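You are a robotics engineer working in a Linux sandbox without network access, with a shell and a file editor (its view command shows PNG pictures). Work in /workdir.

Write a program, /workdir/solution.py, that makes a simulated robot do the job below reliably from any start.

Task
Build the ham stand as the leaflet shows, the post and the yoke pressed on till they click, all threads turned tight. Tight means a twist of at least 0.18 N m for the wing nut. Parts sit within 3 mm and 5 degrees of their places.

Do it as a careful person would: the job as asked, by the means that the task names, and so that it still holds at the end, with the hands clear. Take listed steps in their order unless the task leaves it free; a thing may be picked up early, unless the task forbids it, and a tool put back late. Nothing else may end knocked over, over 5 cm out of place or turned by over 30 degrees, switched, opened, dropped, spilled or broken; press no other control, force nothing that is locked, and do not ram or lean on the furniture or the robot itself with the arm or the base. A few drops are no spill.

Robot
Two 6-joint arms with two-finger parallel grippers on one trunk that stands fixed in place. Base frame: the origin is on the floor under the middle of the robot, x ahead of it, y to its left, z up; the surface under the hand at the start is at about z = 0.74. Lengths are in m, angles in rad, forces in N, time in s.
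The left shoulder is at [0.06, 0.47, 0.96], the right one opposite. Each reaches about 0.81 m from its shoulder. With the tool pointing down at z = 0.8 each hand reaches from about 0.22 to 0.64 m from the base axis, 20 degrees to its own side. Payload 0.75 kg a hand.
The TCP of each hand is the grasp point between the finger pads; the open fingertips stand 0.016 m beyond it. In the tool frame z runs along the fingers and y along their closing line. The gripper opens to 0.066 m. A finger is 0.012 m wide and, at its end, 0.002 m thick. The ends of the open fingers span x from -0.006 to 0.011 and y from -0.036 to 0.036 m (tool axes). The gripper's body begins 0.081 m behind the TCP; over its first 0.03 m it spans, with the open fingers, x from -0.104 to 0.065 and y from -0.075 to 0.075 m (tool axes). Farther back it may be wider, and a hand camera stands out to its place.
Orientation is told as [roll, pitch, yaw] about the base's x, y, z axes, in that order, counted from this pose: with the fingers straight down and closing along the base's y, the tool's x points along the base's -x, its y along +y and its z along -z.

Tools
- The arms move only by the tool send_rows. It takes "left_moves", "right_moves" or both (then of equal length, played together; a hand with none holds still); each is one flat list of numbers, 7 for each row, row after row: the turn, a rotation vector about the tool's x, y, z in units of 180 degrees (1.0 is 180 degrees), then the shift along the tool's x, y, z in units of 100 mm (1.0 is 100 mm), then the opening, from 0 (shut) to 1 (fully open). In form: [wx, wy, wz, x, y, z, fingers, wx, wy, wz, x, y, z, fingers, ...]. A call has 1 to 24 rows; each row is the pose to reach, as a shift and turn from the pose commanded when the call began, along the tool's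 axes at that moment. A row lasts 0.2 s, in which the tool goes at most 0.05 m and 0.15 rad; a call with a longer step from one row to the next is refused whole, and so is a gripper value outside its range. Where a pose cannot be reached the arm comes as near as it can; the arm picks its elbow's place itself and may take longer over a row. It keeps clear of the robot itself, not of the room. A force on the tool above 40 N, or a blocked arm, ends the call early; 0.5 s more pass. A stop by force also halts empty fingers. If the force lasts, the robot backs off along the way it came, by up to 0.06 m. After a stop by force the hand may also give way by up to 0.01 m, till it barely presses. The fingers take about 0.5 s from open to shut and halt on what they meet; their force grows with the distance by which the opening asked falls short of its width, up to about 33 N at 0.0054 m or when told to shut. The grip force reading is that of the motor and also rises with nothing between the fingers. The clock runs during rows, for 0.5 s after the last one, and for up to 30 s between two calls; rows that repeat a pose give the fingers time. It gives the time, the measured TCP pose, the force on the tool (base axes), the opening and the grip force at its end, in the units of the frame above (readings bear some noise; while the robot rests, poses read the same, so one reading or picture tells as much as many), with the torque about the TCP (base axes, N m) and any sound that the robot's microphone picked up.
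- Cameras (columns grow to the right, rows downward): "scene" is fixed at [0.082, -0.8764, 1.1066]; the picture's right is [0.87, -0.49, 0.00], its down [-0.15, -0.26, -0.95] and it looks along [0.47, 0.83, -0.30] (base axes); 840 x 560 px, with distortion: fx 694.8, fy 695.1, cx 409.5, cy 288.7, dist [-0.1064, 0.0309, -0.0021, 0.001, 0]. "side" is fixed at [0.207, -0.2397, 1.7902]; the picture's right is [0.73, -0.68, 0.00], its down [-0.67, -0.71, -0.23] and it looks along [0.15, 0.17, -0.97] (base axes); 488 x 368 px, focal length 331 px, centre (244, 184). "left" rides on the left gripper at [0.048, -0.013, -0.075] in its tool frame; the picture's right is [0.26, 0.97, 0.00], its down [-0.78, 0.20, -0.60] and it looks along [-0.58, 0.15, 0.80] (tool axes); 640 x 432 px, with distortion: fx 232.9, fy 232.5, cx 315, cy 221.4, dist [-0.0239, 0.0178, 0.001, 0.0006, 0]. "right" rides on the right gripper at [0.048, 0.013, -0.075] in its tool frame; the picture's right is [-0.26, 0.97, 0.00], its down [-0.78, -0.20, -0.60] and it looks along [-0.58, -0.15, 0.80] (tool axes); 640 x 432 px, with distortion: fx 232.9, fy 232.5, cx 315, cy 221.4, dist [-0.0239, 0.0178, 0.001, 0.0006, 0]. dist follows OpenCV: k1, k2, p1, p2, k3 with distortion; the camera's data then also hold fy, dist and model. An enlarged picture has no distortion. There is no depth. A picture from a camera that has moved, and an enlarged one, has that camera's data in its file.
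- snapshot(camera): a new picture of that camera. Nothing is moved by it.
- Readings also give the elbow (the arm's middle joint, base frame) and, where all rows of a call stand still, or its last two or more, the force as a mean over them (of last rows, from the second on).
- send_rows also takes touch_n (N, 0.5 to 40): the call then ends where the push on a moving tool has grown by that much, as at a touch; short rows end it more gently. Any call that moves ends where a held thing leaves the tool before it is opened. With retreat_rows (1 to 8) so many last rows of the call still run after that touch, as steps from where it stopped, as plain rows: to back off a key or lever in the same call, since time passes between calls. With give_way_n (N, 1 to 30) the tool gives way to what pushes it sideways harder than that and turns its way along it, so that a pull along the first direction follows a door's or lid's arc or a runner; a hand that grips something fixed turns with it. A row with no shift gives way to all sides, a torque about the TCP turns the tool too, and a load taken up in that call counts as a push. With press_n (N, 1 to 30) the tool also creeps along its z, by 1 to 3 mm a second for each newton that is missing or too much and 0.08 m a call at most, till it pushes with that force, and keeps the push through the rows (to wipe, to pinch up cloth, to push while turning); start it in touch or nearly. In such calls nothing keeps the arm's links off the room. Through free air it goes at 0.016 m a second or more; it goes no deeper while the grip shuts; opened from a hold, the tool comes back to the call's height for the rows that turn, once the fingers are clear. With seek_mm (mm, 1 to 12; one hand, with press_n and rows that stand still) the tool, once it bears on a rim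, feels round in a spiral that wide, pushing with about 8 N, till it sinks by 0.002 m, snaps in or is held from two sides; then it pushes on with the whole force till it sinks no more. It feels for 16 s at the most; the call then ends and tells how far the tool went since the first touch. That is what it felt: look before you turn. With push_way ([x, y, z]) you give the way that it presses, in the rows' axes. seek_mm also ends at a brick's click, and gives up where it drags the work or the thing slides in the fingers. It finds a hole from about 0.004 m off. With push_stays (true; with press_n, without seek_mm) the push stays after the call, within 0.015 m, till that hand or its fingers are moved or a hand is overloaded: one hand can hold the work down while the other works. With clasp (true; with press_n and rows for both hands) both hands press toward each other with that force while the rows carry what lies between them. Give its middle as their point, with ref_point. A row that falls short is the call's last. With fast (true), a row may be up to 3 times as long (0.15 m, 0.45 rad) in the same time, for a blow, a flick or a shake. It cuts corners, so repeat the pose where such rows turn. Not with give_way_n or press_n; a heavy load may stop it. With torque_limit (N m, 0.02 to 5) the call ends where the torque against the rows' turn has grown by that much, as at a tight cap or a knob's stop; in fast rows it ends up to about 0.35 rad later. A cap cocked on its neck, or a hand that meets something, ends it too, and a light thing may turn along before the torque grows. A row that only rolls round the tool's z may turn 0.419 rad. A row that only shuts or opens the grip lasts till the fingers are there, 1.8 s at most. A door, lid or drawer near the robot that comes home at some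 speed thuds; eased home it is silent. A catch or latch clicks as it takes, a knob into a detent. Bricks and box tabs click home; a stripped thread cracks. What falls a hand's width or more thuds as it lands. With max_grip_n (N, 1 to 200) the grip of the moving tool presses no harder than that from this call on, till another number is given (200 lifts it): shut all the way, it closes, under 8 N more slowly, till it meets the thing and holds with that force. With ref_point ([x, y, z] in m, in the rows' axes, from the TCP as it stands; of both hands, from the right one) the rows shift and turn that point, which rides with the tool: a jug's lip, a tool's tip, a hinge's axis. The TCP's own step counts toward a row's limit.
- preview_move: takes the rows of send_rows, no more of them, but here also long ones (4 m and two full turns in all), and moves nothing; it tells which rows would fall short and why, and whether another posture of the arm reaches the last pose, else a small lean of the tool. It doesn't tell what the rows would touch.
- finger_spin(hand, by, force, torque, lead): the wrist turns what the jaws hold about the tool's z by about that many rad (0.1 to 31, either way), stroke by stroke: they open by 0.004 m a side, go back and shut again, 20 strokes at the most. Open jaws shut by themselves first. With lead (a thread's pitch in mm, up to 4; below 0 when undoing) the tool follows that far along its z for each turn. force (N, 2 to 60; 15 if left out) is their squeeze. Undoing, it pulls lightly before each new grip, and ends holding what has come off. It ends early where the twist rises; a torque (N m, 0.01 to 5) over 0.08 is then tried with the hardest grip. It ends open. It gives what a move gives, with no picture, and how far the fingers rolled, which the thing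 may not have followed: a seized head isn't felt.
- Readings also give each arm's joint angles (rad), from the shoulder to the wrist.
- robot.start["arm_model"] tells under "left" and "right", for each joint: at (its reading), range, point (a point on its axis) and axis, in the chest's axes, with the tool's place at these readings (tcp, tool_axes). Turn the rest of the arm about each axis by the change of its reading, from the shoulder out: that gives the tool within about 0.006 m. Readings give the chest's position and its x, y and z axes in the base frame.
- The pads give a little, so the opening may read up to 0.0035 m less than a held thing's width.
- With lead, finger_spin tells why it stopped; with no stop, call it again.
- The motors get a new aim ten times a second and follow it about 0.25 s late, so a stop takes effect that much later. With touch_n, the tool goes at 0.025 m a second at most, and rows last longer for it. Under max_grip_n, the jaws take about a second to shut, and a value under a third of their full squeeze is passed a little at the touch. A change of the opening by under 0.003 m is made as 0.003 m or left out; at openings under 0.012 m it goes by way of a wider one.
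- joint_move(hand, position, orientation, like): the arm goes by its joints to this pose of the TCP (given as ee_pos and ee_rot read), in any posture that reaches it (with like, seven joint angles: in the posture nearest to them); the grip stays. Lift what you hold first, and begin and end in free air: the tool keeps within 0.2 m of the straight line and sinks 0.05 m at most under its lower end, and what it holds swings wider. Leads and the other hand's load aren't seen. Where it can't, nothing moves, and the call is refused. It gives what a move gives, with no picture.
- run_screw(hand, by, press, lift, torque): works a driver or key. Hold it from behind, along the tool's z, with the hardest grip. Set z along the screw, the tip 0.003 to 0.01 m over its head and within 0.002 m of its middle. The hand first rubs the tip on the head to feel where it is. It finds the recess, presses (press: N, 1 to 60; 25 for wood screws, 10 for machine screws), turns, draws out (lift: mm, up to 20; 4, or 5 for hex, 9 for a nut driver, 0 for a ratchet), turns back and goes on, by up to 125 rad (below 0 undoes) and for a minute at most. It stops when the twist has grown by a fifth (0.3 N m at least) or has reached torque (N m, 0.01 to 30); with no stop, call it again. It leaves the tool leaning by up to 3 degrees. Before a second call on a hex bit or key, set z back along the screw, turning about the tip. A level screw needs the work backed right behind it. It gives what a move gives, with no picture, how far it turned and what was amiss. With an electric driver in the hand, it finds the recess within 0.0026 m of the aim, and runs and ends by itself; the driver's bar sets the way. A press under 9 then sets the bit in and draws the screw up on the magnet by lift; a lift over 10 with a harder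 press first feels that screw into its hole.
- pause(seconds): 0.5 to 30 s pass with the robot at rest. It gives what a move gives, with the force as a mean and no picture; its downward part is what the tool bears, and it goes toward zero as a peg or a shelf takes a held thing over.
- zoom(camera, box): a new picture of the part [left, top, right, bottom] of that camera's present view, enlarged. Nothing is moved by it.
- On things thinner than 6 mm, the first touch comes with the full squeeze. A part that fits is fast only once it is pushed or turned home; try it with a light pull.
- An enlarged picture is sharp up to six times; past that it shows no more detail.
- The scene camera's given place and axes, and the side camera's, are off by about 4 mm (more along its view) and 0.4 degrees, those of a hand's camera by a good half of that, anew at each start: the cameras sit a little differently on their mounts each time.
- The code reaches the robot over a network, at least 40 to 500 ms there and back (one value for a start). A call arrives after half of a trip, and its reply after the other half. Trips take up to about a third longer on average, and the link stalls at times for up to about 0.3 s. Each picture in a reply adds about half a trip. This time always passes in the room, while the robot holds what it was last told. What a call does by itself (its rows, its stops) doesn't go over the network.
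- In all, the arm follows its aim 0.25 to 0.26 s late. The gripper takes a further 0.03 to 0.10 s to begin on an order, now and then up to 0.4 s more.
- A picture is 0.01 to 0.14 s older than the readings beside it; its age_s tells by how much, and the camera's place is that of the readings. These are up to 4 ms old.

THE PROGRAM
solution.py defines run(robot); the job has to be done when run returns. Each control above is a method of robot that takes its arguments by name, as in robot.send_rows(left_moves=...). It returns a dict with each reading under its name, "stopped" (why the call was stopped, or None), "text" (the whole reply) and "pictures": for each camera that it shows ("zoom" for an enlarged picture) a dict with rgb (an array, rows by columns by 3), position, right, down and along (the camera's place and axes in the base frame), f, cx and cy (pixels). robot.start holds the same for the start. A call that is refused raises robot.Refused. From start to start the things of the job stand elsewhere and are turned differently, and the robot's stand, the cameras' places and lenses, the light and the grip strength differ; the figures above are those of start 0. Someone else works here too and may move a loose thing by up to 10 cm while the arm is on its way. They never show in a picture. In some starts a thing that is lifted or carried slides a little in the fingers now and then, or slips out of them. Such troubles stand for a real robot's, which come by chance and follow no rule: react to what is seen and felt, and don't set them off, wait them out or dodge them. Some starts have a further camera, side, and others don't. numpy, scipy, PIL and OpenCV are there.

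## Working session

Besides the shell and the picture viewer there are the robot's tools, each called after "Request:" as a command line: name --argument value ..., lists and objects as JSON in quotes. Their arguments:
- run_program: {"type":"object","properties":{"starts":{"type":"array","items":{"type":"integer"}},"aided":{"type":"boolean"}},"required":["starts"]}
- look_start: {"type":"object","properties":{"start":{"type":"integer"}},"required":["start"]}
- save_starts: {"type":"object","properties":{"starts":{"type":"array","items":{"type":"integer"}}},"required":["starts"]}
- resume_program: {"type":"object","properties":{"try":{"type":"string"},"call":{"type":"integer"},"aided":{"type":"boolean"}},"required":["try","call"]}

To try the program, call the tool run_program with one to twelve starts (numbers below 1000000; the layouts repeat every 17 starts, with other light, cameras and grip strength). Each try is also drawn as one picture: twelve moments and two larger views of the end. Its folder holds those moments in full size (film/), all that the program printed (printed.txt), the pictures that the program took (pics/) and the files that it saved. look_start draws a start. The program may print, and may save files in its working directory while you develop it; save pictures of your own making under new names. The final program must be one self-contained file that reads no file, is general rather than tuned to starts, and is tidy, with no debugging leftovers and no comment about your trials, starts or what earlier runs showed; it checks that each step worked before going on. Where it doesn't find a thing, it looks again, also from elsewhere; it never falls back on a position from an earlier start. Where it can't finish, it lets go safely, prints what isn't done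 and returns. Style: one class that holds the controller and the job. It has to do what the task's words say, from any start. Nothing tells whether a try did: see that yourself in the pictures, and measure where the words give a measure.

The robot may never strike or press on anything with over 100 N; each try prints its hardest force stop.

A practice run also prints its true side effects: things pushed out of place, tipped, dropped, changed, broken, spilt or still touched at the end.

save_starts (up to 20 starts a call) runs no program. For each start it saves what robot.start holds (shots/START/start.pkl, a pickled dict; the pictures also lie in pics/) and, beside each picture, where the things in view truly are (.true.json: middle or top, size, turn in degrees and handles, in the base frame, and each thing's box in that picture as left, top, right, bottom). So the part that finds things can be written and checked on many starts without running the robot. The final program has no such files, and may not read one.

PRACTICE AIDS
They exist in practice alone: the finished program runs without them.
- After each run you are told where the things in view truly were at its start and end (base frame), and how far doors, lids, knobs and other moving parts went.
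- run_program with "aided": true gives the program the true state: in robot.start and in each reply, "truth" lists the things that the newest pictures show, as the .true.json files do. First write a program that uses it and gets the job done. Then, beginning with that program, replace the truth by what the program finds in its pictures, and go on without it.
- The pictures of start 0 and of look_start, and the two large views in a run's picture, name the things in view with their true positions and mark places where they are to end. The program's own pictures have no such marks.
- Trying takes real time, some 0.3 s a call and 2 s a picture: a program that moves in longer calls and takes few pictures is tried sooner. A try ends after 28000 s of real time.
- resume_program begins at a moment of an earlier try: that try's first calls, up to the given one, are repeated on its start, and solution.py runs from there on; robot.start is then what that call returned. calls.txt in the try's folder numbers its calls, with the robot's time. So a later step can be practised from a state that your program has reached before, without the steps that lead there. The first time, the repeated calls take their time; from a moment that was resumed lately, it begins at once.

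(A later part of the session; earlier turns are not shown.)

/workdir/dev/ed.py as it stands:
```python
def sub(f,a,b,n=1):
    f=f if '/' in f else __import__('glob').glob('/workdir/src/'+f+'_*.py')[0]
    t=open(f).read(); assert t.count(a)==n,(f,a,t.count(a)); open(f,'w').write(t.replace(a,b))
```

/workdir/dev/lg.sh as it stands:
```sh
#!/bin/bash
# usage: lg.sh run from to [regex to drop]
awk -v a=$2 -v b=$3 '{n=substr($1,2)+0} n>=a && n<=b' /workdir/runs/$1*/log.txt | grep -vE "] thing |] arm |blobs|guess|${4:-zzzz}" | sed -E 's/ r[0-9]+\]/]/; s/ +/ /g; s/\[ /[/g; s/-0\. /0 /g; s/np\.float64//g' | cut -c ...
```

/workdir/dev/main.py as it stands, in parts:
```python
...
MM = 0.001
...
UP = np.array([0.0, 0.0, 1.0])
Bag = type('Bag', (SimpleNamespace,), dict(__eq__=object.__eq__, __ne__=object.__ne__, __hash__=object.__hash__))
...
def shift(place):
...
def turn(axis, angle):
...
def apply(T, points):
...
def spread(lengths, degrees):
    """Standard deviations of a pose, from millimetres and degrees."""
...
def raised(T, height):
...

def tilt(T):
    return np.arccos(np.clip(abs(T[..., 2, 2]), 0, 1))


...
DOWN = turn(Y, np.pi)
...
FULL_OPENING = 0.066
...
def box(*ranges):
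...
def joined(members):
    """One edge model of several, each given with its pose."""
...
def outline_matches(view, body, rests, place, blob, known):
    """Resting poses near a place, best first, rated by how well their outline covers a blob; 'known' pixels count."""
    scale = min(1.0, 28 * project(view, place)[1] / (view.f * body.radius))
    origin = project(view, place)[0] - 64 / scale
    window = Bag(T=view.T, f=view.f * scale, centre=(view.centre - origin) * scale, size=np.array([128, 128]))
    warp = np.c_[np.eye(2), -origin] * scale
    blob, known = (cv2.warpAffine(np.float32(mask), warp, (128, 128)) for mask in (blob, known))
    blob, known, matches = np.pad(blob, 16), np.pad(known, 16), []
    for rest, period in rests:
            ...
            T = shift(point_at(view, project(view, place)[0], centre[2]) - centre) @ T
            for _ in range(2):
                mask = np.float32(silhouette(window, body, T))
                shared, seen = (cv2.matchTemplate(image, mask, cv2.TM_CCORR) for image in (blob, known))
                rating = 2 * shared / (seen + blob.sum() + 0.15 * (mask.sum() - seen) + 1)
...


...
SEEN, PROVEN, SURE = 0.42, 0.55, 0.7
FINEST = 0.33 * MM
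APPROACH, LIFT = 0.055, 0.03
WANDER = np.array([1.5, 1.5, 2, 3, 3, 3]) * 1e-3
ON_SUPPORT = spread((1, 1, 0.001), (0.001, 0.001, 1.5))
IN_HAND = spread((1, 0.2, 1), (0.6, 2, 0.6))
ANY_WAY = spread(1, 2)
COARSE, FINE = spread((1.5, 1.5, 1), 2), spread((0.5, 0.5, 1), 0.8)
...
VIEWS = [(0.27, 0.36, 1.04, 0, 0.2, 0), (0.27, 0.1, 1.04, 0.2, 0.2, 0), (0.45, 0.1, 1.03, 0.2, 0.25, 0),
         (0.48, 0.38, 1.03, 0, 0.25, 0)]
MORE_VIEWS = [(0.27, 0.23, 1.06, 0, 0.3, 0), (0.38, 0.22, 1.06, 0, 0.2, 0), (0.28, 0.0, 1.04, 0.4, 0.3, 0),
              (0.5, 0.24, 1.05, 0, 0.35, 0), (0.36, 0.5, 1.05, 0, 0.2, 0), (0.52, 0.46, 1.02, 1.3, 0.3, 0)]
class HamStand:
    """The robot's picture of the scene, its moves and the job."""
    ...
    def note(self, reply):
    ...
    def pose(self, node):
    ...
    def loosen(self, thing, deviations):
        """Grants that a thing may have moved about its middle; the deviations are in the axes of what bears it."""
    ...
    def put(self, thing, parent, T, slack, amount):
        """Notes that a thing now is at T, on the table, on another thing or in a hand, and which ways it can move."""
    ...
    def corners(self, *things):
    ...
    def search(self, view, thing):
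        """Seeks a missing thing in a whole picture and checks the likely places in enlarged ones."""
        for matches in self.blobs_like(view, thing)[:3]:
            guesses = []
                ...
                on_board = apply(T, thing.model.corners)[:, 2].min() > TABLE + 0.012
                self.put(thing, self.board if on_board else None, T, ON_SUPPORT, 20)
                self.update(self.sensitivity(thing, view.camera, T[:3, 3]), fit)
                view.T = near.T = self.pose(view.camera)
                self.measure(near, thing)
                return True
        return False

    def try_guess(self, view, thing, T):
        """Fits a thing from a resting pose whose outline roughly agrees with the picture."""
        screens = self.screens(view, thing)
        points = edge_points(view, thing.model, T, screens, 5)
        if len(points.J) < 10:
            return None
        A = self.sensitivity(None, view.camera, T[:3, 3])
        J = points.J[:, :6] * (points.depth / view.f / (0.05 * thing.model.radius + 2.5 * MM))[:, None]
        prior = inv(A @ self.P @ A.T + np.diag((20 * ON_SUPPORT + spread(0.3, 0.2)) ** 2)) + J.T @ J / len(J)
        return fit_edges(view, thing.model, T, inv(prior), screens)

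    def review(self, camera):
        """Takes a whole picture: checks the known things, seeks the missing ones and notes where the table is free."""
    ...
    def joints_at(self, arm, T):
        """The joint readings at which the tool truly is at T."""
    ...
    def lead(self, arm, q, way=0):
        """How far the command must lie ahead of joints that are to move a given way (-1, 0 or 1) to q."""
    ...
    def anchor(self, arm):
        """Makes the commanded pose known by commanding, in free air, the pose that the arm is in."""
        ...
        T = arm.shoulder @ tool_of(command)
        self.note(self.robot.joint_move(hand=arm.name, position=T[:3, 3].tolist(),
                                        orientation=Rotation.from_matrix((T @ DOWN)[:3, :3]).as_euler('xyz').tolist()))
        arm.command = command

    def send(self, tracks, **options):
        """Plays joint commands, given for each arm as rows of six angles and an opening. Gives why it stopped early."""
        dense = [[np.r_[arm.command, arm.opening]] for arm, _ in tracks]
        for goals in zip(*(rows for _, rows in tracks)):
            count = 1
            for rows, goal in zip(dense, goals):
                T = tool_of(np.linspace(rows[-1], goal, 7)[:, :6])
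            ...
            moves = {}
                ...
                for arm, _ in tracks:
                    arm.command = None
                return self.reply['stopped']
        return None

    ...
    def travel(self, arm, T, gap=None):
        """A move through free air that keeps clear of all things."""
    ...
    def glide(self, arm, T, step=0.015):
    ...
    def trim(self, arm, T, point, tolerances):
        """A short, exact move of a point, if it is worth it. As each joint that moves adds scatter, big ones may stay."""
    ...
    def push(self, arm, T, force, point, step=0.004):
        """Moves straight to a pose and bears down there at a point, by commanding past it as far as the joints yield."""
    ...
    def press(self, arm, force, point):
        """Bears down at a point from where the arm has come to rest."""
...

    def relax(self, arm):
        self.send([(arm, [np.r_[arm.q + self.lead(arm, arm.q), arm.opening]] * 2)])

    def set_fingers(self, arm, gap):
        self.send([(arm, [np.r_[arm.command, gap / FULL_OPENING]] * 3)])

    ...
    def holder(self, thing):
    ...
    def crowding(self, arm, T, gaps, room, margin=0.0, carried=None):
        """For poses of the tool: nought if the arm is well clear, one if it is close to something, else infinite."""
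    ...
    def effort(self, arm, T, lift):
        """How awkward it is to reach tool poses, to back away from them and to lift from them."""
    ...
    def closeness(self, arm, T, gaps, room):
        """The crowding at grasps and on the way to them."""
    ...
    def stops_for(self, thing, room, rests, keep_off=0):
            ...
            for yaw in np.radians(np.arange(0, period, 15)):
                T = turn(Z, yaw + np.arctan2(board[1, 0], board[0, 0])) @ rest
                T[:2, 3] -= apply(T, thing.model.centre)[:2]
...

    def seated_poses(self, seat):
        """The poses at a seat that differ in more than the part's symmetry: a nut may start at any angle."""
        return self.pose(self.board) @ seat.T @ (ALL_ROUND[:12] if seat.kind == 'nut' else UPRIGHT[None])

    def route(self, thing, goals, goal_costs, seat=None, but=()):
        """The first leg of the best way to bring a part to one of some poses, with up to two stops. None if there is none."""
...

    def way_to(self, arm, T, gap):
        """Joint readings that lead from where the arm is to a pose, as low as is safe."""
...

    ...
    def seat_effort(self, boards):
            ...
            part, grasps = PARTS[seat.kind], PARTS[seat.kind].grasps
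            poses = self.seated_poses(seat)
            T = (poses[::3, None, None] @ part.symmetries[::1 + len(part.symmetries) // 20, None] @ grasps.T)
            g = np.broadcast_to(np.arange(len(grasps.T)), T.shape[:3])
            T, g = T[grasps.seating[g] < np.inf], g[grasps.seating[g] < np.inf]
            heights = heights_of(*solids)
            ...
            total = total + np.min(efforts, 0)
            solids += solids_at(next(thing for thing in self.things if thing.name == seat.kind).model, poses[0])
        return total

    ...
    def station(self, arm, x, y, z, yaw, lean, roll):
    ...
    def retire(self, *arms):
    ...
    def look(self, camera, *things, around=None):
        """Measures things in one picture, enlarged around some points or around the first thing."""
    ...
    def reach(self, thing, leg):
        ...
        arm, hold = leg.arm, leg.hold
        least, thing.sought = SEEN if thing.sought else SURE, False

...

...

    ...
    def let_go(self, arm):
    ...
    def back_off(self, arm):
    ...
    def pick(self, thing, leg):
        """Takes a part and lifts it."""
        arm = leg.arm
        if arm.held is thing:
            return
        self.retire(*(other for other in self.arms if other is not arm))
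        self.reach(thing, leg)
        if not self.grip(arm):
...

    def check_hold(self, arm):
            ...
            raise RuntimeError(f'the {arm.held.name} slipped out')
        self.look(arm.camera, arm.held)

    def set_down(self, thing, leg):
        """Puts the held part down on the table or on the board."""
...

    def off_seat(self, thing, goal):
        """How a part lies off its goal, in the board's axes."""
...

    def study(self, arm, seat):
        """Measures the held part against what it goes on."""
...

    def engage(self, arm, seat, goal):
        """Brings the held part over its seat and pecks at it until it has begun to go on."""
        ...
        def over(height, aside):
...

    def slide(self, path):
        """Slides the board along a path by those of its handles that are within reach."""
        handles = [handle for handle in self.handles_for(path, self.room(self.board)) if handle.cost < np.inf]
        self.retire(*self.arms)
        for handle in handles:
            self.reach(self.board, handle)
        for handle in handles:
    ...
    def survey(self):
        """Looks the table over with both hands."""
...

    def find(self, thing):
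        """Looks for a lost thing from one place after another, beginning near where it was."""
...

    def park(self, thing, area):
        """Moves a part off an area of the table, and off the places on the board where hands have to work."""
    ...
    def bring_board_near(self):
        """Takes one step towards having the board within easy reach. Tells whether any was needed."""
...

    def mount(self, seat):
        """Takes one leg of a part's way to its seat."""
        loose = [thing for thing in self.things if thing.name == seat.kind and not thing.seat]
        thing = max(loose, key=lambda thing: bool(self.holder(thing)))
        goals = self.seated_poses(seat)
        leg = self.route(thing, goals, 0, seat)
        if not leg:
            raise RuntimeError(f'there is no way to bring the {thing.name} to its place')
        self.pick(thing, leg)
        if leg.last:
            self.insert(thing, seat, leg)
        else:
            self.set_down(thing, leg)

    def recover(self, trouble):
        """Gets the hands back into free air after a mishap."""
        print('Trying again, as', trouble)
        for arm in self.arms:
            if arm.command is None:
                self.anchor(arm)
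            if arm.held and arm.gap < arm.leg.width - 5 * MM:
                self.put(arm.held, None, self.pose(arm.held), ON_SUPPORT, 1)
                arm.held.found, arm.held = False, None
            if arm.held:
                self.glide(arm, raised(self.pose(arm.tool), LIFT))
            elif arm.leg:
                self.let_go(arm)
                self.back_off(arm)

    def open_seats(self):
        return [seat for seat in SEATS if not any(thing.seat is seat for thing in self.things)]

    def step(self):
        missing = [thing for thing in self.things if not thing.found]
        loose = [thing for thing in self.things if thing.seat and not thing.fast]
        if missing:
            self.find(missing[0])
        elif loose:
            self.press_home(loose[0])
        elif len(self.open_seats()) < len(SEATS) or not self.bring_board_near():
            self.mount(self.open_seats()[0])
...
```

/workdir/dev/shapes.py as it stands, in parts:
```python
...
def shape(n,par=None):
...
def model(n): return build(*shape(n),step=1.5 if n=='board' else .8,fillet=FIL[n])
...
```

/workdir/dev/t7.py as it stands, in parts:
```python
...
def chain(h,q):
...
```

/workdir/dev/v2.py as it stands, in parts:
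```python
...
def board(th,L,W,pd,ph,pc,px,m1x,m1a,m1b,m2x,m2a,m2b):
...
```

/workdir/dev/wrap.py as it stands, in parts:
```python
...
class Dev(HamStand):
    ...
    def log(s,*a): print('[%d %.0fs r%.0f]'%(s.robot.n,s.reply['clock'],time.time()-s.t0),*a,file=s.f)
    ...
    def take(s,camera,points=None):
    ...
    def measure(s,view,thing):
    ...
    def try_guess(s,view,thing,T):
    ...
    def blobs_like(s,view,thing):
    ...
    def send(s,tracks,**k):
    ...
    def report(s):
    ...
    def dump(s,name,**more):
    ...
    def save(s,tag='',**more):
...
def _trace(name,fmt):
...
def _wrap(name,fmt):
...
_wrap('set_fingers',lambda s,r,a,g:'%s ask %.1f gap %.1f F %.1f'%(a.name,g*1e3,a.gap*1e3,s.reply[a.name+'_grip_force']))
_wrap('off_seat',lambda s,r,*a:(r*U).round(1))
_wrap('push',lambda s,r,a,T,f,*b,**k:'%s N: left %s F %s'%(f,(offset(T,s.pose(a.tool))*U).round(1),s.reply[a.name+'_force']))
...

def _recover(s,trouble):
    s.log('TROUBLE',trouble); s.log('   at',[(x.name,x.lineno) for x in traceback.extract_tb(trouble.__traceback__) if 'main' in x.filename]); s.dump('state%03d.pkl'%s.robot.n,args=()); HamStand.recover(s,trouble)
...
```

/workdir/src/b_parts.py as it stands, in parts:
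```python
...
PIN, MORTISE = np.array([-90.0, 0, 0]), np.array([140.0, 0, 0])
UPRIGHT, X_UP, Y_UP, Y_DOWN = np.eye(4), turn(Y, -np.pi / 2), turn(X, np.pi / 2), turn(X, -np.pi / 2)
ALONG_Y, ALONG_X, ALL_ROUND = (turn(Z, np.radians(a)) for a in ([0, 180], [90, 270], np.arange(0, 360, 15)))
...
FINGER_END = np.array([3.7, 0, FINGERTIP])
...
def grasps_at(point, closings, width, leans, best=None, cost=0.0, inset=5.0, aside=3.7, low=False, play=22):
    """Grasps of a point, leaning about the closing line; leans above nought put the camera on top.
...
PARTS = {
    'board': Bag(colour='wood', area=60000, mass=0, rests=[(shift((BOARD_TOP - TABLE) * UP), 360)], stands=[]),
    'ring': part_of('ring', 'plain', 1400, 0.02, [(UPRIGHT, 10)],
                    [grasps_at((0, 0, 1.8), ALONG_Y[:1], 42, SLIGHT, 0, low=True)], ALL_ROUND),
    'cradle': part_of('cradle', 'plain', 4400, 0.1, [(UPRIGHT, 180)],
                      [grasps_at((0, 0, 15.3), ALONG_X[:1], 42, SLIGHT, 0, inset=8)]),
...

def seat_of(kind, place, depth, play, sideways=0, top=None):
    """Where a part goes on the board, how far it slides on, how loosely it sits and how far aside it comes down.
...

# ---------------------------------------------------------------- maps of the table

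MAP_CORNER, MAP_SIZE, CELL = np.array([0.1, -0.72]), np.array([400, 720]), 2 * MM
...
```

```bash
cd /workdir; python3 - <<'E'
import sys; sys.path.insert(0,'dev')
from ed import sub
t=open('src/b_parts.py').read()
a=t.index('def seat_of'); b=t.index('# ---------------------------------------------------------------- maps')
t=t[:a]+'''def seat_of(kind, place, depth, play, sideways=0, fastening=None, holds=()):
    """Where a part goes on the board, how far it slides on, how loosely it sits and how far aside it comes down.

    A part that has to click or to be screwed tight has 'holds', the poses of the hand for that.
    """
    return Bag(kind=kind, T=shift(place * MM), depth=depth * MM, play=spread(*play), fastening=fastening,
               sideways=np.array([-sideways * MM, 0, 0]), holds=np.array([hold.T for hold in holds]))


def presses_at(height):
    return grasps_at((0, 0, height), ALL_ROUND, 0, range(-20, 21, 10), inset=0)


FIRM, SWIVELLING, ON_THREAD = (0.2, 0.15), (0.3, (0.2, 0.2, 1.5)), (0.25, (0.3, 0.3, 4))
HUB = grasps_at((0, 0, 4), ALONG_Y, 20, [0], inset=0, aside=0.5)
SEATS = [seat_of('ring', PIN, 21, SWIVELLING),
         seat_of('cradle', PIN + (0, 0, 8.7), 12.3, SWIVELLING),
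         seat_of('post', MORTISE, 19.4, FIRM, fastening='click', holds=presses_at(155)),
         seat_of('brace', MORTISE - (42.3, 0, 0), 19.2, (0.3, 0.7), sideways=10),
         seat_of('yoke', MORTISE + (0, 0, 140), 15, FIRM, fastening='click', holds=presses_at(23)),
         seat_of('bar', MORTISE + (0, 0, 190), 22.2, (0.4, (0.2, 0.2, 0.6)), sideways=28),
         seat_of('nut', MORTISE + (0, -42, 204), 8.2, ON_THREAD, fastening='thread', holds=HUB),
         seat_of('nut', MORTISE + (0, 42, 204), 8.2, ON_THREAD, fastening='thread', holds=HUB)]
PITCH, STROKE, CLEAR_OF_WINGS, TIGHT = 1.25 * MM, np.pi / 2, 56 * MM, 0.33


'''+t[b:]
open('src/b_parts.py','w').write(t)
sub('a',"""def tilt(T):""","""def heading(T):
    return np.arctan2(T[..., 1, 0], T[..., 0, 0])


def tilt(T):""")
sub('e',"np.arctan2(board[1, 0], board[0, 0])","heading(board)")
sub('e','''    def seated_poses(self, seat):
        """The poses at a seat that differ in more than the part's symmetry: a nut may start at any angle."""
        return self.pose(self.board) @ seat.T @ (ALL_ROUND[:12] if seat.kind == 'nut' else UPRIGHT[None])

''','')
sub('e',"""            poses = self.seated_poses(seat)
            T = (poses[::3, None, None] @ part.symmetries[::1 + len(part.symmetries) // 20, None] @ grasps.T)
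            g = np.broadcast_to(np.arange(len(grasps.T)), T.shape[:3])
""","""            T = board @ seat.T @ part.symmetries[::1 + len(part.symmetries) // 20, None] @ grasps.T
            g = np.broadcast_to(np.arange(len(grasps.T)), T.shape[:2])
""")
sub('e',".model, poses[0])",".model, board @ seat.T)")
sub('e',"""    def way_to(self""",'''    def fastening_hold(self, thing, opening):
        """The best arm and hold for pressing a part home or for turning it."""
        holds, room = thing.seat.holds, self.room(thing)
        T = self.pose(thing) @ holds
        costs = [self.effort(arm, T, LIFT) + self.closeness(arm, T, np.full(len(T), opening), room) + 4 * tilt(T) ** 2
                 + 0.3 * abs(np.nan_to_num(self.joints_at(arm, T)[:, 5]) + STROKE) for arm in self.arms]
        a, g = np.unravel_index(np.argmin(costs), np.shape(costs))
        if costs[a][g] == np.inf:
            raise RuntimeError(f'the {thing.name} is out of reach')
        return Bag(arm=self.arms[a], hold=holds[g], opening=opening)

    def way_to(self''')
# motion
sub('d',"""        self.note(self.robot.joint_move(hand=arm.name, position=T[:3, 3].tolist(),
                                        orientation=Rotation.from_matrix((T @ DOWN)[:3, :3]).as_euler('xyz').tolist()))
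""","""        angles = Rotation.from_matrix((T @ DOWN)[:3, :3]).as_euler('xyz')
        self.note(self.robot.joint_move(hand=arm.name, position=T[:3, 3].tolist(), orientation=angles.tolist(),
                                        like=list(self.reply[arm.name + '_joint angles'])))
""")
sub('d',"                    arm.command = None\n","                    arm.command = arm.q + self.lead(arm, arm.q)\n")
sub('d',"""        \"\"\"Plays joint commands, given for each arm as rows of six angles and an opening. Gives why it stopped early.\"\"\"
""","""        \"\"\"Plays joint commands, given for each arm as rows of six angles and an opening.

        Gives why it stopped early, if it did; the commanded pose is then only roughly known until it is anchored.
        \"\"\"
""")
sub('d',"""    def relax(self, arm):""",'''    def roll(self, arm, angle, gap, **options):
        """Sets the fingers and then turns the last joint alone to an angle."""
        opening = gap / FULL_OPENING
        return self.send([(arm, [np.r_[arm.command, opening], np.r_[arm.command[:5], angle, opening]])], **options)

    def relax(self, arm):''')
sub('d',"gap / FULL_OPENING]] * 3)])","gap / FULL_OPENING]] * 2)])")
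# state
sub('c',"""        for matches in self.blobs_like(view, thing)[:3]:""","""        for matches in self.blobs_like(view, thing)[:3]:""")
sub('c',"""                self.put(thing, self.board if on_board else None, T, ON_SUPPORT, 20)
""","""                thing.seat = None
                self.put(thing, self.board if on_board else None, T, ON_SUPPORT, 20)
""")
sub('c',"""                self.measure(near, thing)
                return True
        return False
""",'''                self.measure(near, thing)
                return True
        return bool(thing.seat) and self.find_on_seat(view.camera, thing)

    def find_on_seat(self, camera, thing):
        """Seeks a part where it was put on; on a pin or a stud it may have turned by any angle."""
        T, play = self.pose(thing), thing.seat.play
        view = self.take(camera, self.corners(thing))
        fits = [self.try_guess(view, thing, T @ R) for R in ALL_ROUND[:12 if play[5] > np.radians(1) else 1]]
        fit = max(fits, key=lambda fit: fit.score if fit else 0)
        if not fit or fit.score < PROVEN:
            return False
        self.put(thing, self.board, T @ turn(Z, heading(fit.T) - heading(T)), play, 3)
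        thing.found = (self.measure(view, thing) or 0) > SEEN
        return thing.found
''')
# handling
t=open('src/f_handle.py').read()
a=t.index('    def engage'); b=t.index('    def slide')
t=t[:a]+'''    def over(self, arm, goal, height, aside=0):
        """The pose of the tool that has the held part at some height over its goal."""
        return self.pose(self.board) @ shift(height * UP + aside) @ goal @ inv(arm.held.T)

    def aim(self, arm, goal, height, aside=0):
        T, part = self.over(arm, goal, height, aside), arm.held
        return self.trim(arm, T, apply(T @ part.T, part.model.corners[:, 2].min() * UP), FINE)

    def bear_down(self, arm, goal, height, force):
        T = self.over(arm, goal, height)
        self.push(arm, T, force, (T @ arm.held.T)[:3, 3])

    def height_over(self, arm, seat, goal):
        self.study(arm, seat)
        return self.off_seat(arm.held, goal)[Z]

    def peck(self, arm, seat, goal, aside):
        """Lowers the held part a little, and tells whether it has begun to go on."""
        for reach in (0.006, 0.009):
            self.aim(arm, goal, seat.depth - reach, aside)
            sunk = seat.depth - self.height_over(arm, seat, goal)
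            if not 0.001 < sunk < 0.003:
                break
        return sunk > 0.003

    def start_thread(self, arm, seat, goal, aside):
        """Turns the held nut on its stud under a light push, and tells whether it then withstands a light pull."""
        self.aim(arm, goal, seat.depth - 0.004, aside)
        if self.height_over(arm, seat, goal) > seat.depth - 0.0003:
            self.bear_down(arm, goal, seat.depth - 0.002, 2)
        if self.roll(arm, STROKE + 1, 0):
            raise RuntimeError('the nut jams')
        self.glide(arm, raised(self.pose(arm.tool), 0.004))
        if self.height_over(arm, seat, goal) < seat.depth + 0.0005:
            return True
        self.roll(arm, -STROKE, 0)
        return False

    def engage(self, arm, seat, goal):
        """Brings the held part over its seat and tries, a little aside if need be, until it has begun to go on."""
        self.travel(arm, self.over(arm, goal, seat.depth + LIFT, seat.sideways))
        self.check_hold(arm)
        self.measure(self.take(arm.camera), self.board)
        self.study(arm, seat)
        self.glide(arm, self.over(arm, goal, seat.depth + 0.006, seat.sideways), 0.008)
        if seat.sideways.any():
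            self.study(arm, seat)
            self.glide(arm, self.over(arm, goal, seat.depth + 0.005, 0.05 * seat.sideways), 0.005)
        for attempt in range(6):
            aside = min(attempt // 2, 1) * 0.0012 * np.array([np.cos(2.4 * attempt), np.sin(2.4 * attempt), 0])
            for _ in range(2):
                self.study(arm, seat)
                if not self.aim(arm, goal, seat.depth + 0.003, aside):
                    break
            if (self.start_thread if seat.fastening == 'thread' else self.peck)(arm, seat, goal, aside):
                return
            self.aim(arm, goal, seat.depth + 0.004)
        raise RuntimeError(f'the {arm.held.name} does not go on')

    def sink(self, arm, seat, goal):
        """Pushes the held part right down, or at least down to where it has to click."""
        for force in (3, 10, 16):
            self.bear_down(arm, goal, 0, force)
            self.relax(arm)
            height = self.height_over(arm, seat, goal)
            if self.clicked if seat.fastening else height < 0.0015:
                return
        if height > (0.005 if seat.fastening else 0.0025):
            raise RuntimeError(f'the {arm.held.name} sticks on the way')

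    def insert(self, thing, seat, leg):
        """Puts the held part on its seat and lets go."""
        arm, goal = leg.arm, inv(self.pose(self.board)) @ leg.goal
        self.clicked = False
        if seat.fastening == 'thread':
            self.engage(arm, seat, goal @ turn(Z, self.joints_at(arm, leg.goal @ leg.hold)[5] + STROKE))
        else:
            self.engage(arm, seat, goal)
            self.sink(arm, seat, goal)
        T = self.pose(thing)
        self.let_go(arm)
        thing.seat = seat
        self.put(thing, self.board, T, ANY_WAY, 1)
        self.back_off(arm)
        if seat.fastening == 'thread':
            self.centre(thing, seat.depth - 0.0018)
        elif self.clicked or not seat.fastening:
            self.settle(thing, arm)

    def centre(self, thing, height):
        """Notes that a part is on its seat, at some height; only one that can swivel keeps its heading."""
        seat, turned = thing.seat, heading(thing.T)
        turned = turned if seat.play[5] > np.radians(1) else np.pi * round(turned / np.pi)
        self.put(thing, self.board, self.pose(self.board) @ raised(seat.T, height) @ turn(Z, turned), seat.play, 1)

    def check_seat(self, thing, camera):
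        """Makes sure that a part is at its place; one that is not has to be put on again."""
        self.set_fast(thing, False)
        score = self.look(camera, self.board, thing, around=self.corners(thing))[1] or 0
        if score < SEEN and not self.find_on_seat(camera, thing):
            thing.found = False
            raise RuntimeError(f'the {thing.name} does not show at its place')
        errors = np.array([self.off_seat(thing, thing.seat.T @ S) for S in PARTS[thing.name].symmetries])
        errors[:, 5] *= thing.name not in ('ring', 'nut')
        if abs(errors / spread(2.5, 3.5)).max(1).min() > 1:
            thing.seat = thing.seat if thing.seat.fastening else None
            raise RuntimeError(f'the {thing.name} sits askew')
        self.set_fast(thing, True)

    def set_fast(self, thing, fast):
        thing.fast = fast
        self.assembly = joined([(self.board.model, UPRIGHT)] + [(part.model, part.T) for part in self.things if part.fast])

    def settle(self, thing, arm):
        self.centre(thing, 0)
        self.check_seat(thing, arm.camera)

    def press_home(self, thing):
        """Presses on a part's top with the shut fingers, harder and harder, until it clicks."""
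        leg = self.fastening_hold(thing, 0.0)
        arm, self.clicked = leg.arm, False
        self.reach(thing, leg)
        tip = apply(self.pose(arm.tool), FINGER_END * MM)
        self.push(arm, raised(self.pose(thing) @ leg.hold, -0.003), 3, tip)
        for force in (14, 20, 26, 30, 33, 33):
            if not self.clicked:
                self.press(arm, force, tip)
        self.relax(arm)
        self.back_off(arm)
        self.settle(thing, arm)

    def twist(self, arm):
        return self.reply[arm.name + '_ft_torque'][Z]

    def tighten(self, nut):
        """Runs a nut down by half turns of its hub; when it gets hard to turn, goes on in small steps till it is tight."""
        leg = self.fastening_hold(nut, CLEAR_OF_WINGS)
        arm, friction = leg.arm, []
        self.reach(nut, leg)
        for _ in range(18):
            before, tight = arm.q[5], False
            stopped = self.roll(arm, STROKE, 0, torque_limit=0.15)
            if not stopped:
                friction.append(self.twist(arm))
            while stopped and not tight and arm.command[5] < STROKE + 1 and arm.gap > 0.01:
                self.roll(arm, arm.command[5] + 0.025, 0)
                tight = self.twist(arm) > TIGHT + np.median(friction or [0.2])
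            turned, after = (arm.q[5] - before) * (arm.gap > 0.01), arm.q[5]
            nut.T = nut.T @ turn(Z, -turned)
            self.centre(nut, max(0, self.off_seat(nut, nut.seat.T)[Z] - PITCH * turned / (2 * np.pi)))
            if stopped:
                self.set_fingers(arm, CLEAR_OF_WINGS)
                self.anchor(arm)
            if tight and self.off_seat(nut, nut.seat.T)[Z] < 0.002:
                self.back_off(arm)
                self.find_on_seat(arm.camera, nut)
                self.settle(nut, arm)
                return
            self.roll(arm, after - np.pi, CLEAR_OF_WINGS)
            around = apply(self.pose(nut), box(*[(-50, 50)] * 3) * MM)
            if (self.look(arm.camera, self.board, nut, around=around)[1] or 0) < SURE:
                if not self.find_on_seat(arm.camera, nut):
                    nut.found = False
                    raise RuntimeError('the nut does not show on its stud')
            T = min(self.pose(nut) @ nut.seat.holds, key=lambda T: abs(self.joints_at(arm, T)[5] + STROKE))
            if abs(self.joints_at(arm, T)[5] - arm.q[5]) > 0.3:
                self.roll(arm, self.joints_at(arm, T)[5], CLEAR_OF_WINGS)
            self.trim(arm, T, T[:3, 3], spread((1.2, 1.2, 1.5), (2, 2, 10)))
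        raise RuntimeError('the nut does not get tight')

'''+t[b:]
open('src/f_handle.py','w').write(t)
sub('f',"""        if arm.held is thing:
            return
        self.retire(*(other for other in self.arms if other is not arm))
""","""        if arm.held is thing:
            return
""")
sub('f',"""        for _ in range(2):
            target = self.pose(thing) @ hold
            self.travel""","""        self.retire(*(other for other in self.arms if other is not arm and not other.leg))
        for _ in range(2):
            target = self.pose(thing) @ hold
            self.travel""")
sub('f',"least, thing.sought = SEEN if thing.sought else SURE, False","least, thing.sought = SEEN if thing.sought or thing.seat else SURE, False")
sub('f',"""        self.look(arm.camera, arm.held)

""","""        if (self.look(arm.camera, arm.held)[0] or 0) < SEEN:
            self.loosen(arm.held, 8 * IN_HAND)
            self.look(arm.camera, arm.held)

""")
sub('f',"        self.retire(*self.arms)\n        for handle in handles:\n            self.reach","        for handle in handles:\n            self.reach")
# job
t=open('src/g_job.py').read()
a=t.index('    def find('); b=t.index('    def park')
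t=t[:a]+'''    def viewpoints(self, place):
        """Leads the free hands to one viewpoint after another, beginning with those that look at a place."""
        views = [(arm, self.station(arm, *view)) for arm in self.arms if not arm.held for view in VIEWS + MORE_VIEWS]
        for arm, T in sorted(views, key=lambda view: norm(apply(view[1], (-0.03, 0, 0.28))[:2] - place[:2])):
            if self.crowding(arm, T[None], FULL_OPENING, self.room(), 0.01)[0] < np.inf:
                self.retire(*(other for other in self.arms if other is not arm and not other.held))
                self.travel(arm, T, FULL_OPENING)
                yield arm.camera

    def find(self, thing):
        """Looks for a lost thing from where the nearer hand is, and then from elsewhere."""
        place, thing.sought = self.pose(thing)[:3, 3], True
        nearer = min(self.arms, key=lambda arm: norm(self.pose(arm.tool)[:3, 3] - place))
        first = self.cameras['scene'] if thing is self.board or nearer.held else nearer.camera
        for camera in itertools.chain([first], self.viewpoints(place), [self.cameras['scene']]):
            self.review(camera)
            if thing.found:
                return
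        raise RuntimeError(f'the {thing.name} is nowhere to be seen')

'''+t[b:]
a=t.index('    def mount(')
t=t[:a]+'''    def mount(self, seat):
        """Takes one leg of a part's way to its seat."""
        loose = [thing for thing in self.things if thing.name == seat.kind and not thing.seat]
        thing = max(loose, key=lambda thing: bool(self.holder(thing)))
        leg = self.route(thing, (self.pose(self.board) @ seat.T)[None], 0, seat)
        if not leg:
            raise RuntimeError(f'there is no way to bring the {thing.name} to its place')
        self.pick(thing, leg)
        if leg.last:
            self.insert(thing, seat, leg)
        else:
            self.set_down(thing, leg)

    def inspect(self):
        """Looks whether the parts that merely sit in their places still do, and takes the hands away."""
        for thing in self.things:
            if thing.name in ('cradle', 'brace'):
                camera = next(self.viewpoints(self.pose(thing)[:3, 3]), self.cameras['scene'])
                self.check_seat(thing, camera)
        self.retire(*self.arms)

    def recover(self):
        """Gets the hands back into free air after a mishap."""
        for arm in self.arms:
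            self.anchor(arm)
            if arm.held and arm.gap < arm.leg.width - 5 * MM:
                self.put(arm.held, None, self.pose(arm.held), ON_SUPPORT, 1)
                arm.held.found, arm.held = False, None
            if arm.held:
                arm.held.doubts[arm.leg.index] += 2
                self.glide(arm, raised(self.pose(arm.tool), LIFT))
            elif arm.leg:
                self.let_go(arm)
                self.back_off(arm)

    def open_seats(self):
        return [seat for seat in SEATS if not any(thing.seat is seat and thing.fast for thing in self.things)]

    def step(self):
        """Does the next thing that is to be done. Tells whether the job is finished."""
        missing = [thing for thing in self.things if not thing.found]
        loose = [thing for thing in self.things if thing.seat and not thing.fast]
        if missing:
            self.find(missing[0])
        elif loose and loose[0].seat.fastening:
            (self.press_home if loose[0].seat.fastening == 'click' else self.tighten)(loose[0])
        elif loose:
            self.check_seat(loose[0], next(self.viewpoints(self.pose(loose[0])[:3, 3]), self.cameras['scene']))
        elif not self.open_seats():
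            self.inspect()
            return True
        elif len(self.open_seats()) < len(SEATS) or not self.bring_board_near():
            self.mount(self.open_seats()[0])
        return False

    def give_up(self):
        """Puts down what is held and takes the hands away, as far as that still works."""
        steps = [self.recover, *(lambda arm=arm: arm.held and self.park(arm.held) for arm in self.arms),
                 lambda: self.retire(*self.arms)]
        for step in steps:
            try:
                step()
            except (RuntimeError, self.robot.Refused) as trouble:
                print('While stopping:', trouble)
        print('Not done:', ', '.join(seat.kind for seat in self.open_seats()) or 'the last check')

    def work(self):
        """Goes on step by step; each part may meet with a few mishaps."""
        self.survey()
        mishaps, shaken = [], False
        for _ in range(120):
            try:
                if shaken:
                    self.recover()
                shaken = False
                if self.step():
                    print('The ham stand is built.')
                    return
            except (RuntimeError, self.robot.Refused) as trouble:
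                print('Mishap:', trouble)
                mishaps.append(len(self.open_seats()))
                shaken = True
                if mishaps.count(mishaps[-1]) > PATIENCE:
                    break
        self.give_up()


def run(robot):
    HamStand(robot).work()
'''
open('src/g_job.py','w').write(t)
sub('g',"    def park(self, thing, area):","    def park(self, thing, area=np.zeros(MAP_SIZE, np.uint8)):")
sub('c',"APPROACH, LIFT = 0.055, 0.03\n","APPROACH, LIFT = 0.055, 0.03\nPATIENCE = 5\n")
# dev
t=open('dev/wrap.py').read()
a=t.index('def _recover')
t=t[:a]+'''def _step(s):
    try: return HamStand.step(s)
    except Exception as e:
        s.log('TROUBLE',e,[(x.name,x.lineno) for x in traceback.extract_tb(e.__traceback__) if 'main' in x.filename]); s.dump('state%03d.pkl'%s.robot.n,args=()); raise
Dev.step=_step
def _survey(s):
    if s.robot.n==0: HamStand.survey(s); s.report(); s.save()
Dev.survey=_survey
_trace('tighten',lambda s,t:'')
_trace('inspect',lambda s:'')
_trace('find',lambda s,t:t.name)
_wrap('roll',lambda s,r,a,q,g,**k:'to %.2f q6 %.3f M %.2f gap %.1f'%(q,a.q[5],s.twist(a),a.gap*1e3))
_wrap('find_on_seat',lambda s,r,c,t:r)
def go(robot,*a,cls=Dev):
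    s=cls(robot,*a); main.PATIENCE=2
    try: s.work()
    except Exception: traceback.print_exc(file=sys.stdout)
    s.report(); s.save()
'''
t=t.replace("""    def off_seat""","XX")
t=t.replace("_wrap('off_seat',lambda s,r,*a:(r*U).round(1))","_wrap('height_over',lambda s,r,a,seat,goal:(s.off_seat(a.held,goal)*U).round(1))\n_wrap('set_fast',lambda s,r,t,f:f and (t.name,(s.off_seat(t,t.seat.T)*U).round(1)))\n_wrap('centre',lambda s,r,t,h:round(h*1e3,1))")
open('dev/wrap.py','w').write(t)
E
python3 dev/mk.py; cd dev; python3 -c "import wrap"; python3 -m pyflakes main.py 2>&1 | head; cd ..
cat > solution.py <<'E'
import sys; sys.path.insert(0,'/workdir/dev')
import wrap
def run(robot): wrap.go(robot,'023_start22',376)
E
```

```text
python3.13: No module named pyflakes
```

Request:
resume_program --try "023_start22" --call 376

```text
start 22: the program ran to its end; ended at 1058 s after 183 calls; force stops 0; side effects: none; picture: runs/026_start22/film.png
truly, at the start (base frame, m): ham stand board middle [0.56, 0.042, 0.764], turned -85.0 degrees; glide ring middle [0.528, 0.321, 0.744], turned -22.0 degrees; swivel cradle middle [0.395, 0.358, 0.76], turned 127.0 degrees; wooden brace middle [0.354, 0.044, 0.749], turned -117.0 degrees; clamp bar middle [0.386, -0.29, 0.747], turned -69.0 degrees; wooden post middle [0.355, -0.132, 0.754], turned -86.0 degrees; hoof yoke middle [0.589, -0.273, 0.756], turned -103.0 degrees; wing nut middle [0.336, 0.26, 0.751], turned 162.0 degrees; wing nut middle [0.535, 0.406, 0.751], turned -141.0 degrees; folded blue t-shirt middle [0.4, 0.575, 0.771], turned -89.0 degrees
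truly, at the end (base frame, m): ham stand board middle [0.412, 0.018, 0.764], turned -101.0 degrees; glide ring middle [0.429, 0.106, 0.772], turned -124.0 degrees; swivel cradle middle [0.429, 0.107, 0.797], turned -101.0 degrees; wooden brace middle [0.393, -0.078, 0.798], turned -101.0 degrees; clamp bar middle [0.385, -0.119, 0.965], turned -101.0 degrees; wooden post middle [0.384, -0.119, 0.836], turned 79.0 degrees; hoof yoke middle [0.384, -0.119, 0.944], turned -101.0 degrees; wing nut middle [0.426, -0.127, 0.984], turned -50.0 degrees; sealing ring middle [0.375, -0.44, 0.76], turned 90.0 degrees; star disc middle [0.46, -0.44, 0.761], turned 90.0 degrees; folded blue t-shirt middle [0.4, 0.575, 0.771], turned -89.0 degrees; handle knob middle [0.365, -0.57, 0.749], turned 90.0 degrees; disc board middle [0.46, -0.44, 0.749], turned -90.0 degrees; folded white t-shirt middle [0.41, 0.579, 0.75], turned -91.0 degrees; ribbon disc middle [0.545, -0.44, 0.761], turned 90.0 degrees; cross handle middle [0.37, -0.685, 0.747], turned -84.0 degrees
The ham stand is built.
```

```bash
cd /workdir; dev/lg.sh 026 0 999 "follow|set_fingers|doubt| v[0-9]+ |trim|to -|set_fast False" 150
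```

```text
[376 658s] > pick nut right g10 legs 1 last 1 goal [0.34 -0.11 0.97] lean 0
[376 658s] > insert nut lean 0
[388 682s] height_over [0.3 0.1 6.9 1.6 -1.7 1. ]
[389 686s] roll to 2.57 q6 2.557 M 0.19 gap 17.7
[391 688s] height_over [0.2 -0.2 6.6 0.8 2.3 143.3]
[394 694s] centre 6.4
[394 694s] > tighten 
[402 713s] roll to 1.57 q6 1.555 M 0.15 gap 18.8
[402 713s] centre 5.9
[405 722s] roll to 1.57 q6 1.555 M 0.14 gap 18.8
[405 722s] centre 5.3
[408 730s] roll to 1.57 q6 1.552 M 0.15 gap 18.8
[408 730s] centre 4.7
[411 738s] roll to 1.57 q6 1.555 M 0.12 gap 18.8
[411 738s] centre 4.1
[415 748s] roll to 1.57 q6 1.557 M 0.15 gap 18.8
[415 748s] centre 3.5
[418 756s] roll to 1.57 q6 1.553 M 0.16 gap 18.8
[418 756s] centre 2.9
[421 764s] roll to 1.57 q6 1.557 M 0.20 gap 18.8
[421 764s] centre 2.3
[424 771s] roll to 1.57 q6 1.555 M 0.11 gap 18.8
[424 771s] centre 1.7
[427 780s] roll to 1.57 q6 1.552 M 0.12 gap 18.8
[427 780s] centre 1.1
[431 789s] roll to 1.57 q6 1.552 M 0.13 gap 18.8
[431 789s] centre 0.5
[435 799s] roll to 1.57 q6 1.548 M 0.21 gap 18.6
[435 799s] centre 0.0
[438 802s] !! send_rows stopped in row 4 (right hand): the torque grew by the amount asked; the commanded pose is now the measured one {'stopped in ro
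[438 805s] roll to 1.57 q6 -1.038 M -0.32 gap 17.7
[444 812s] centre 0.0
[448 817s] find_on_seat True
[448 817s] centre 0.0
[449 817s] set_fast ('nut', array([0.1, 0.1, -0.1, 0 , 0.1, -124.3]))
[449 817s] > pick nut left g10 legs 2 last 0 goal [0.28 0.04 0.74] lean 0
[462 843s] > set_down nut
[471 860s] > pick nut right g10 legs 1 last 1 goal [0.42 -0.12 0.97] lean 0
[482 883s] > insert nut lean 0
[493 901s] height_over [0. 0.1 7.1 0.5 0.2 0. ]
[494 905s] roll to 2.57 q6 2.557 M 0.10 gap 18.8
[496 907s] height_over [-0.2 -0.6 6.4 2.4 2.9 122.1]
[499 914s] centre 6.4
[499 914s] > tighten 
[507 932s] roll to 1.57 q6 1.555 M 0.16 gap 18.8
[507 932s] centre 6.0
[510 940s] roll to 1.57 q6 1.555 M 0.13 gap 18.8
[510 940s] centre 5.4
[513 948s] roll to 1.57 q6 1.553 M 0.11 gap 18.8
[513 948s] centre 4.9
[517 959s] roll to 1.57 q6 1.557 M 0.17 gap 18.8
[517 959s] centre 4.3
[520 967s] roll to 1.57 q6 1.560 M 0.18 gap 18.8
[520 967s] centre 3.7
[523 976s] roll to 1.57 q6 1.559 M 0.17 gap 18.8
[523 976s] centre 3.1
[526 985s] roll to 1.57 q6 1.555 M 0.13 gap 18.8
[526 985s] centre 2.5
[529 993s] roll to 1.57 q6 1.559 M 0.16 gap 18.8
[529 993s] centre 1.9
[532 1002s] roll to 1.57 q6 1.559 M 0.08 gap 18.8
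[532 1002s] centre 1.3
[536 1012s] roll to 1.57 q6 1.553 M 0.20 gap 18.8
[536 1012s] centre 0.7
[539 1019s] roll to 1.57 q6 1.553 M 0.20 gap 18.6
[539 1019s] centre 0.1
[542 1022s] !! send_rows stopped in row 4 (right hand): the torque grew by the amount asked; the commanded pose is now the measured one {'stopped in r
[542 1024s] roll to 1.57 q6 -1.093 M -0.31 gap 17.7
[548 1031s] centre 0.0
[552 1037s] find_on_seat True
[552 1037s] centre 0.0
[553 1037s] set_fast ('nut', array([0 , 0.1, 0 , 0.1, 0.1, 50.9]))
[553 1037s] > inspect 
[556 1049s] set_fast ('cradle', array([-0.4, 0.6, -0.3, 0.3, -0.1, 0.2]))
[558 1052s] set_fast ('brace', array([0. , 0.2, -0.1, 0. , -0.1, 0.2]))
[559 1057s] SAVED 
```

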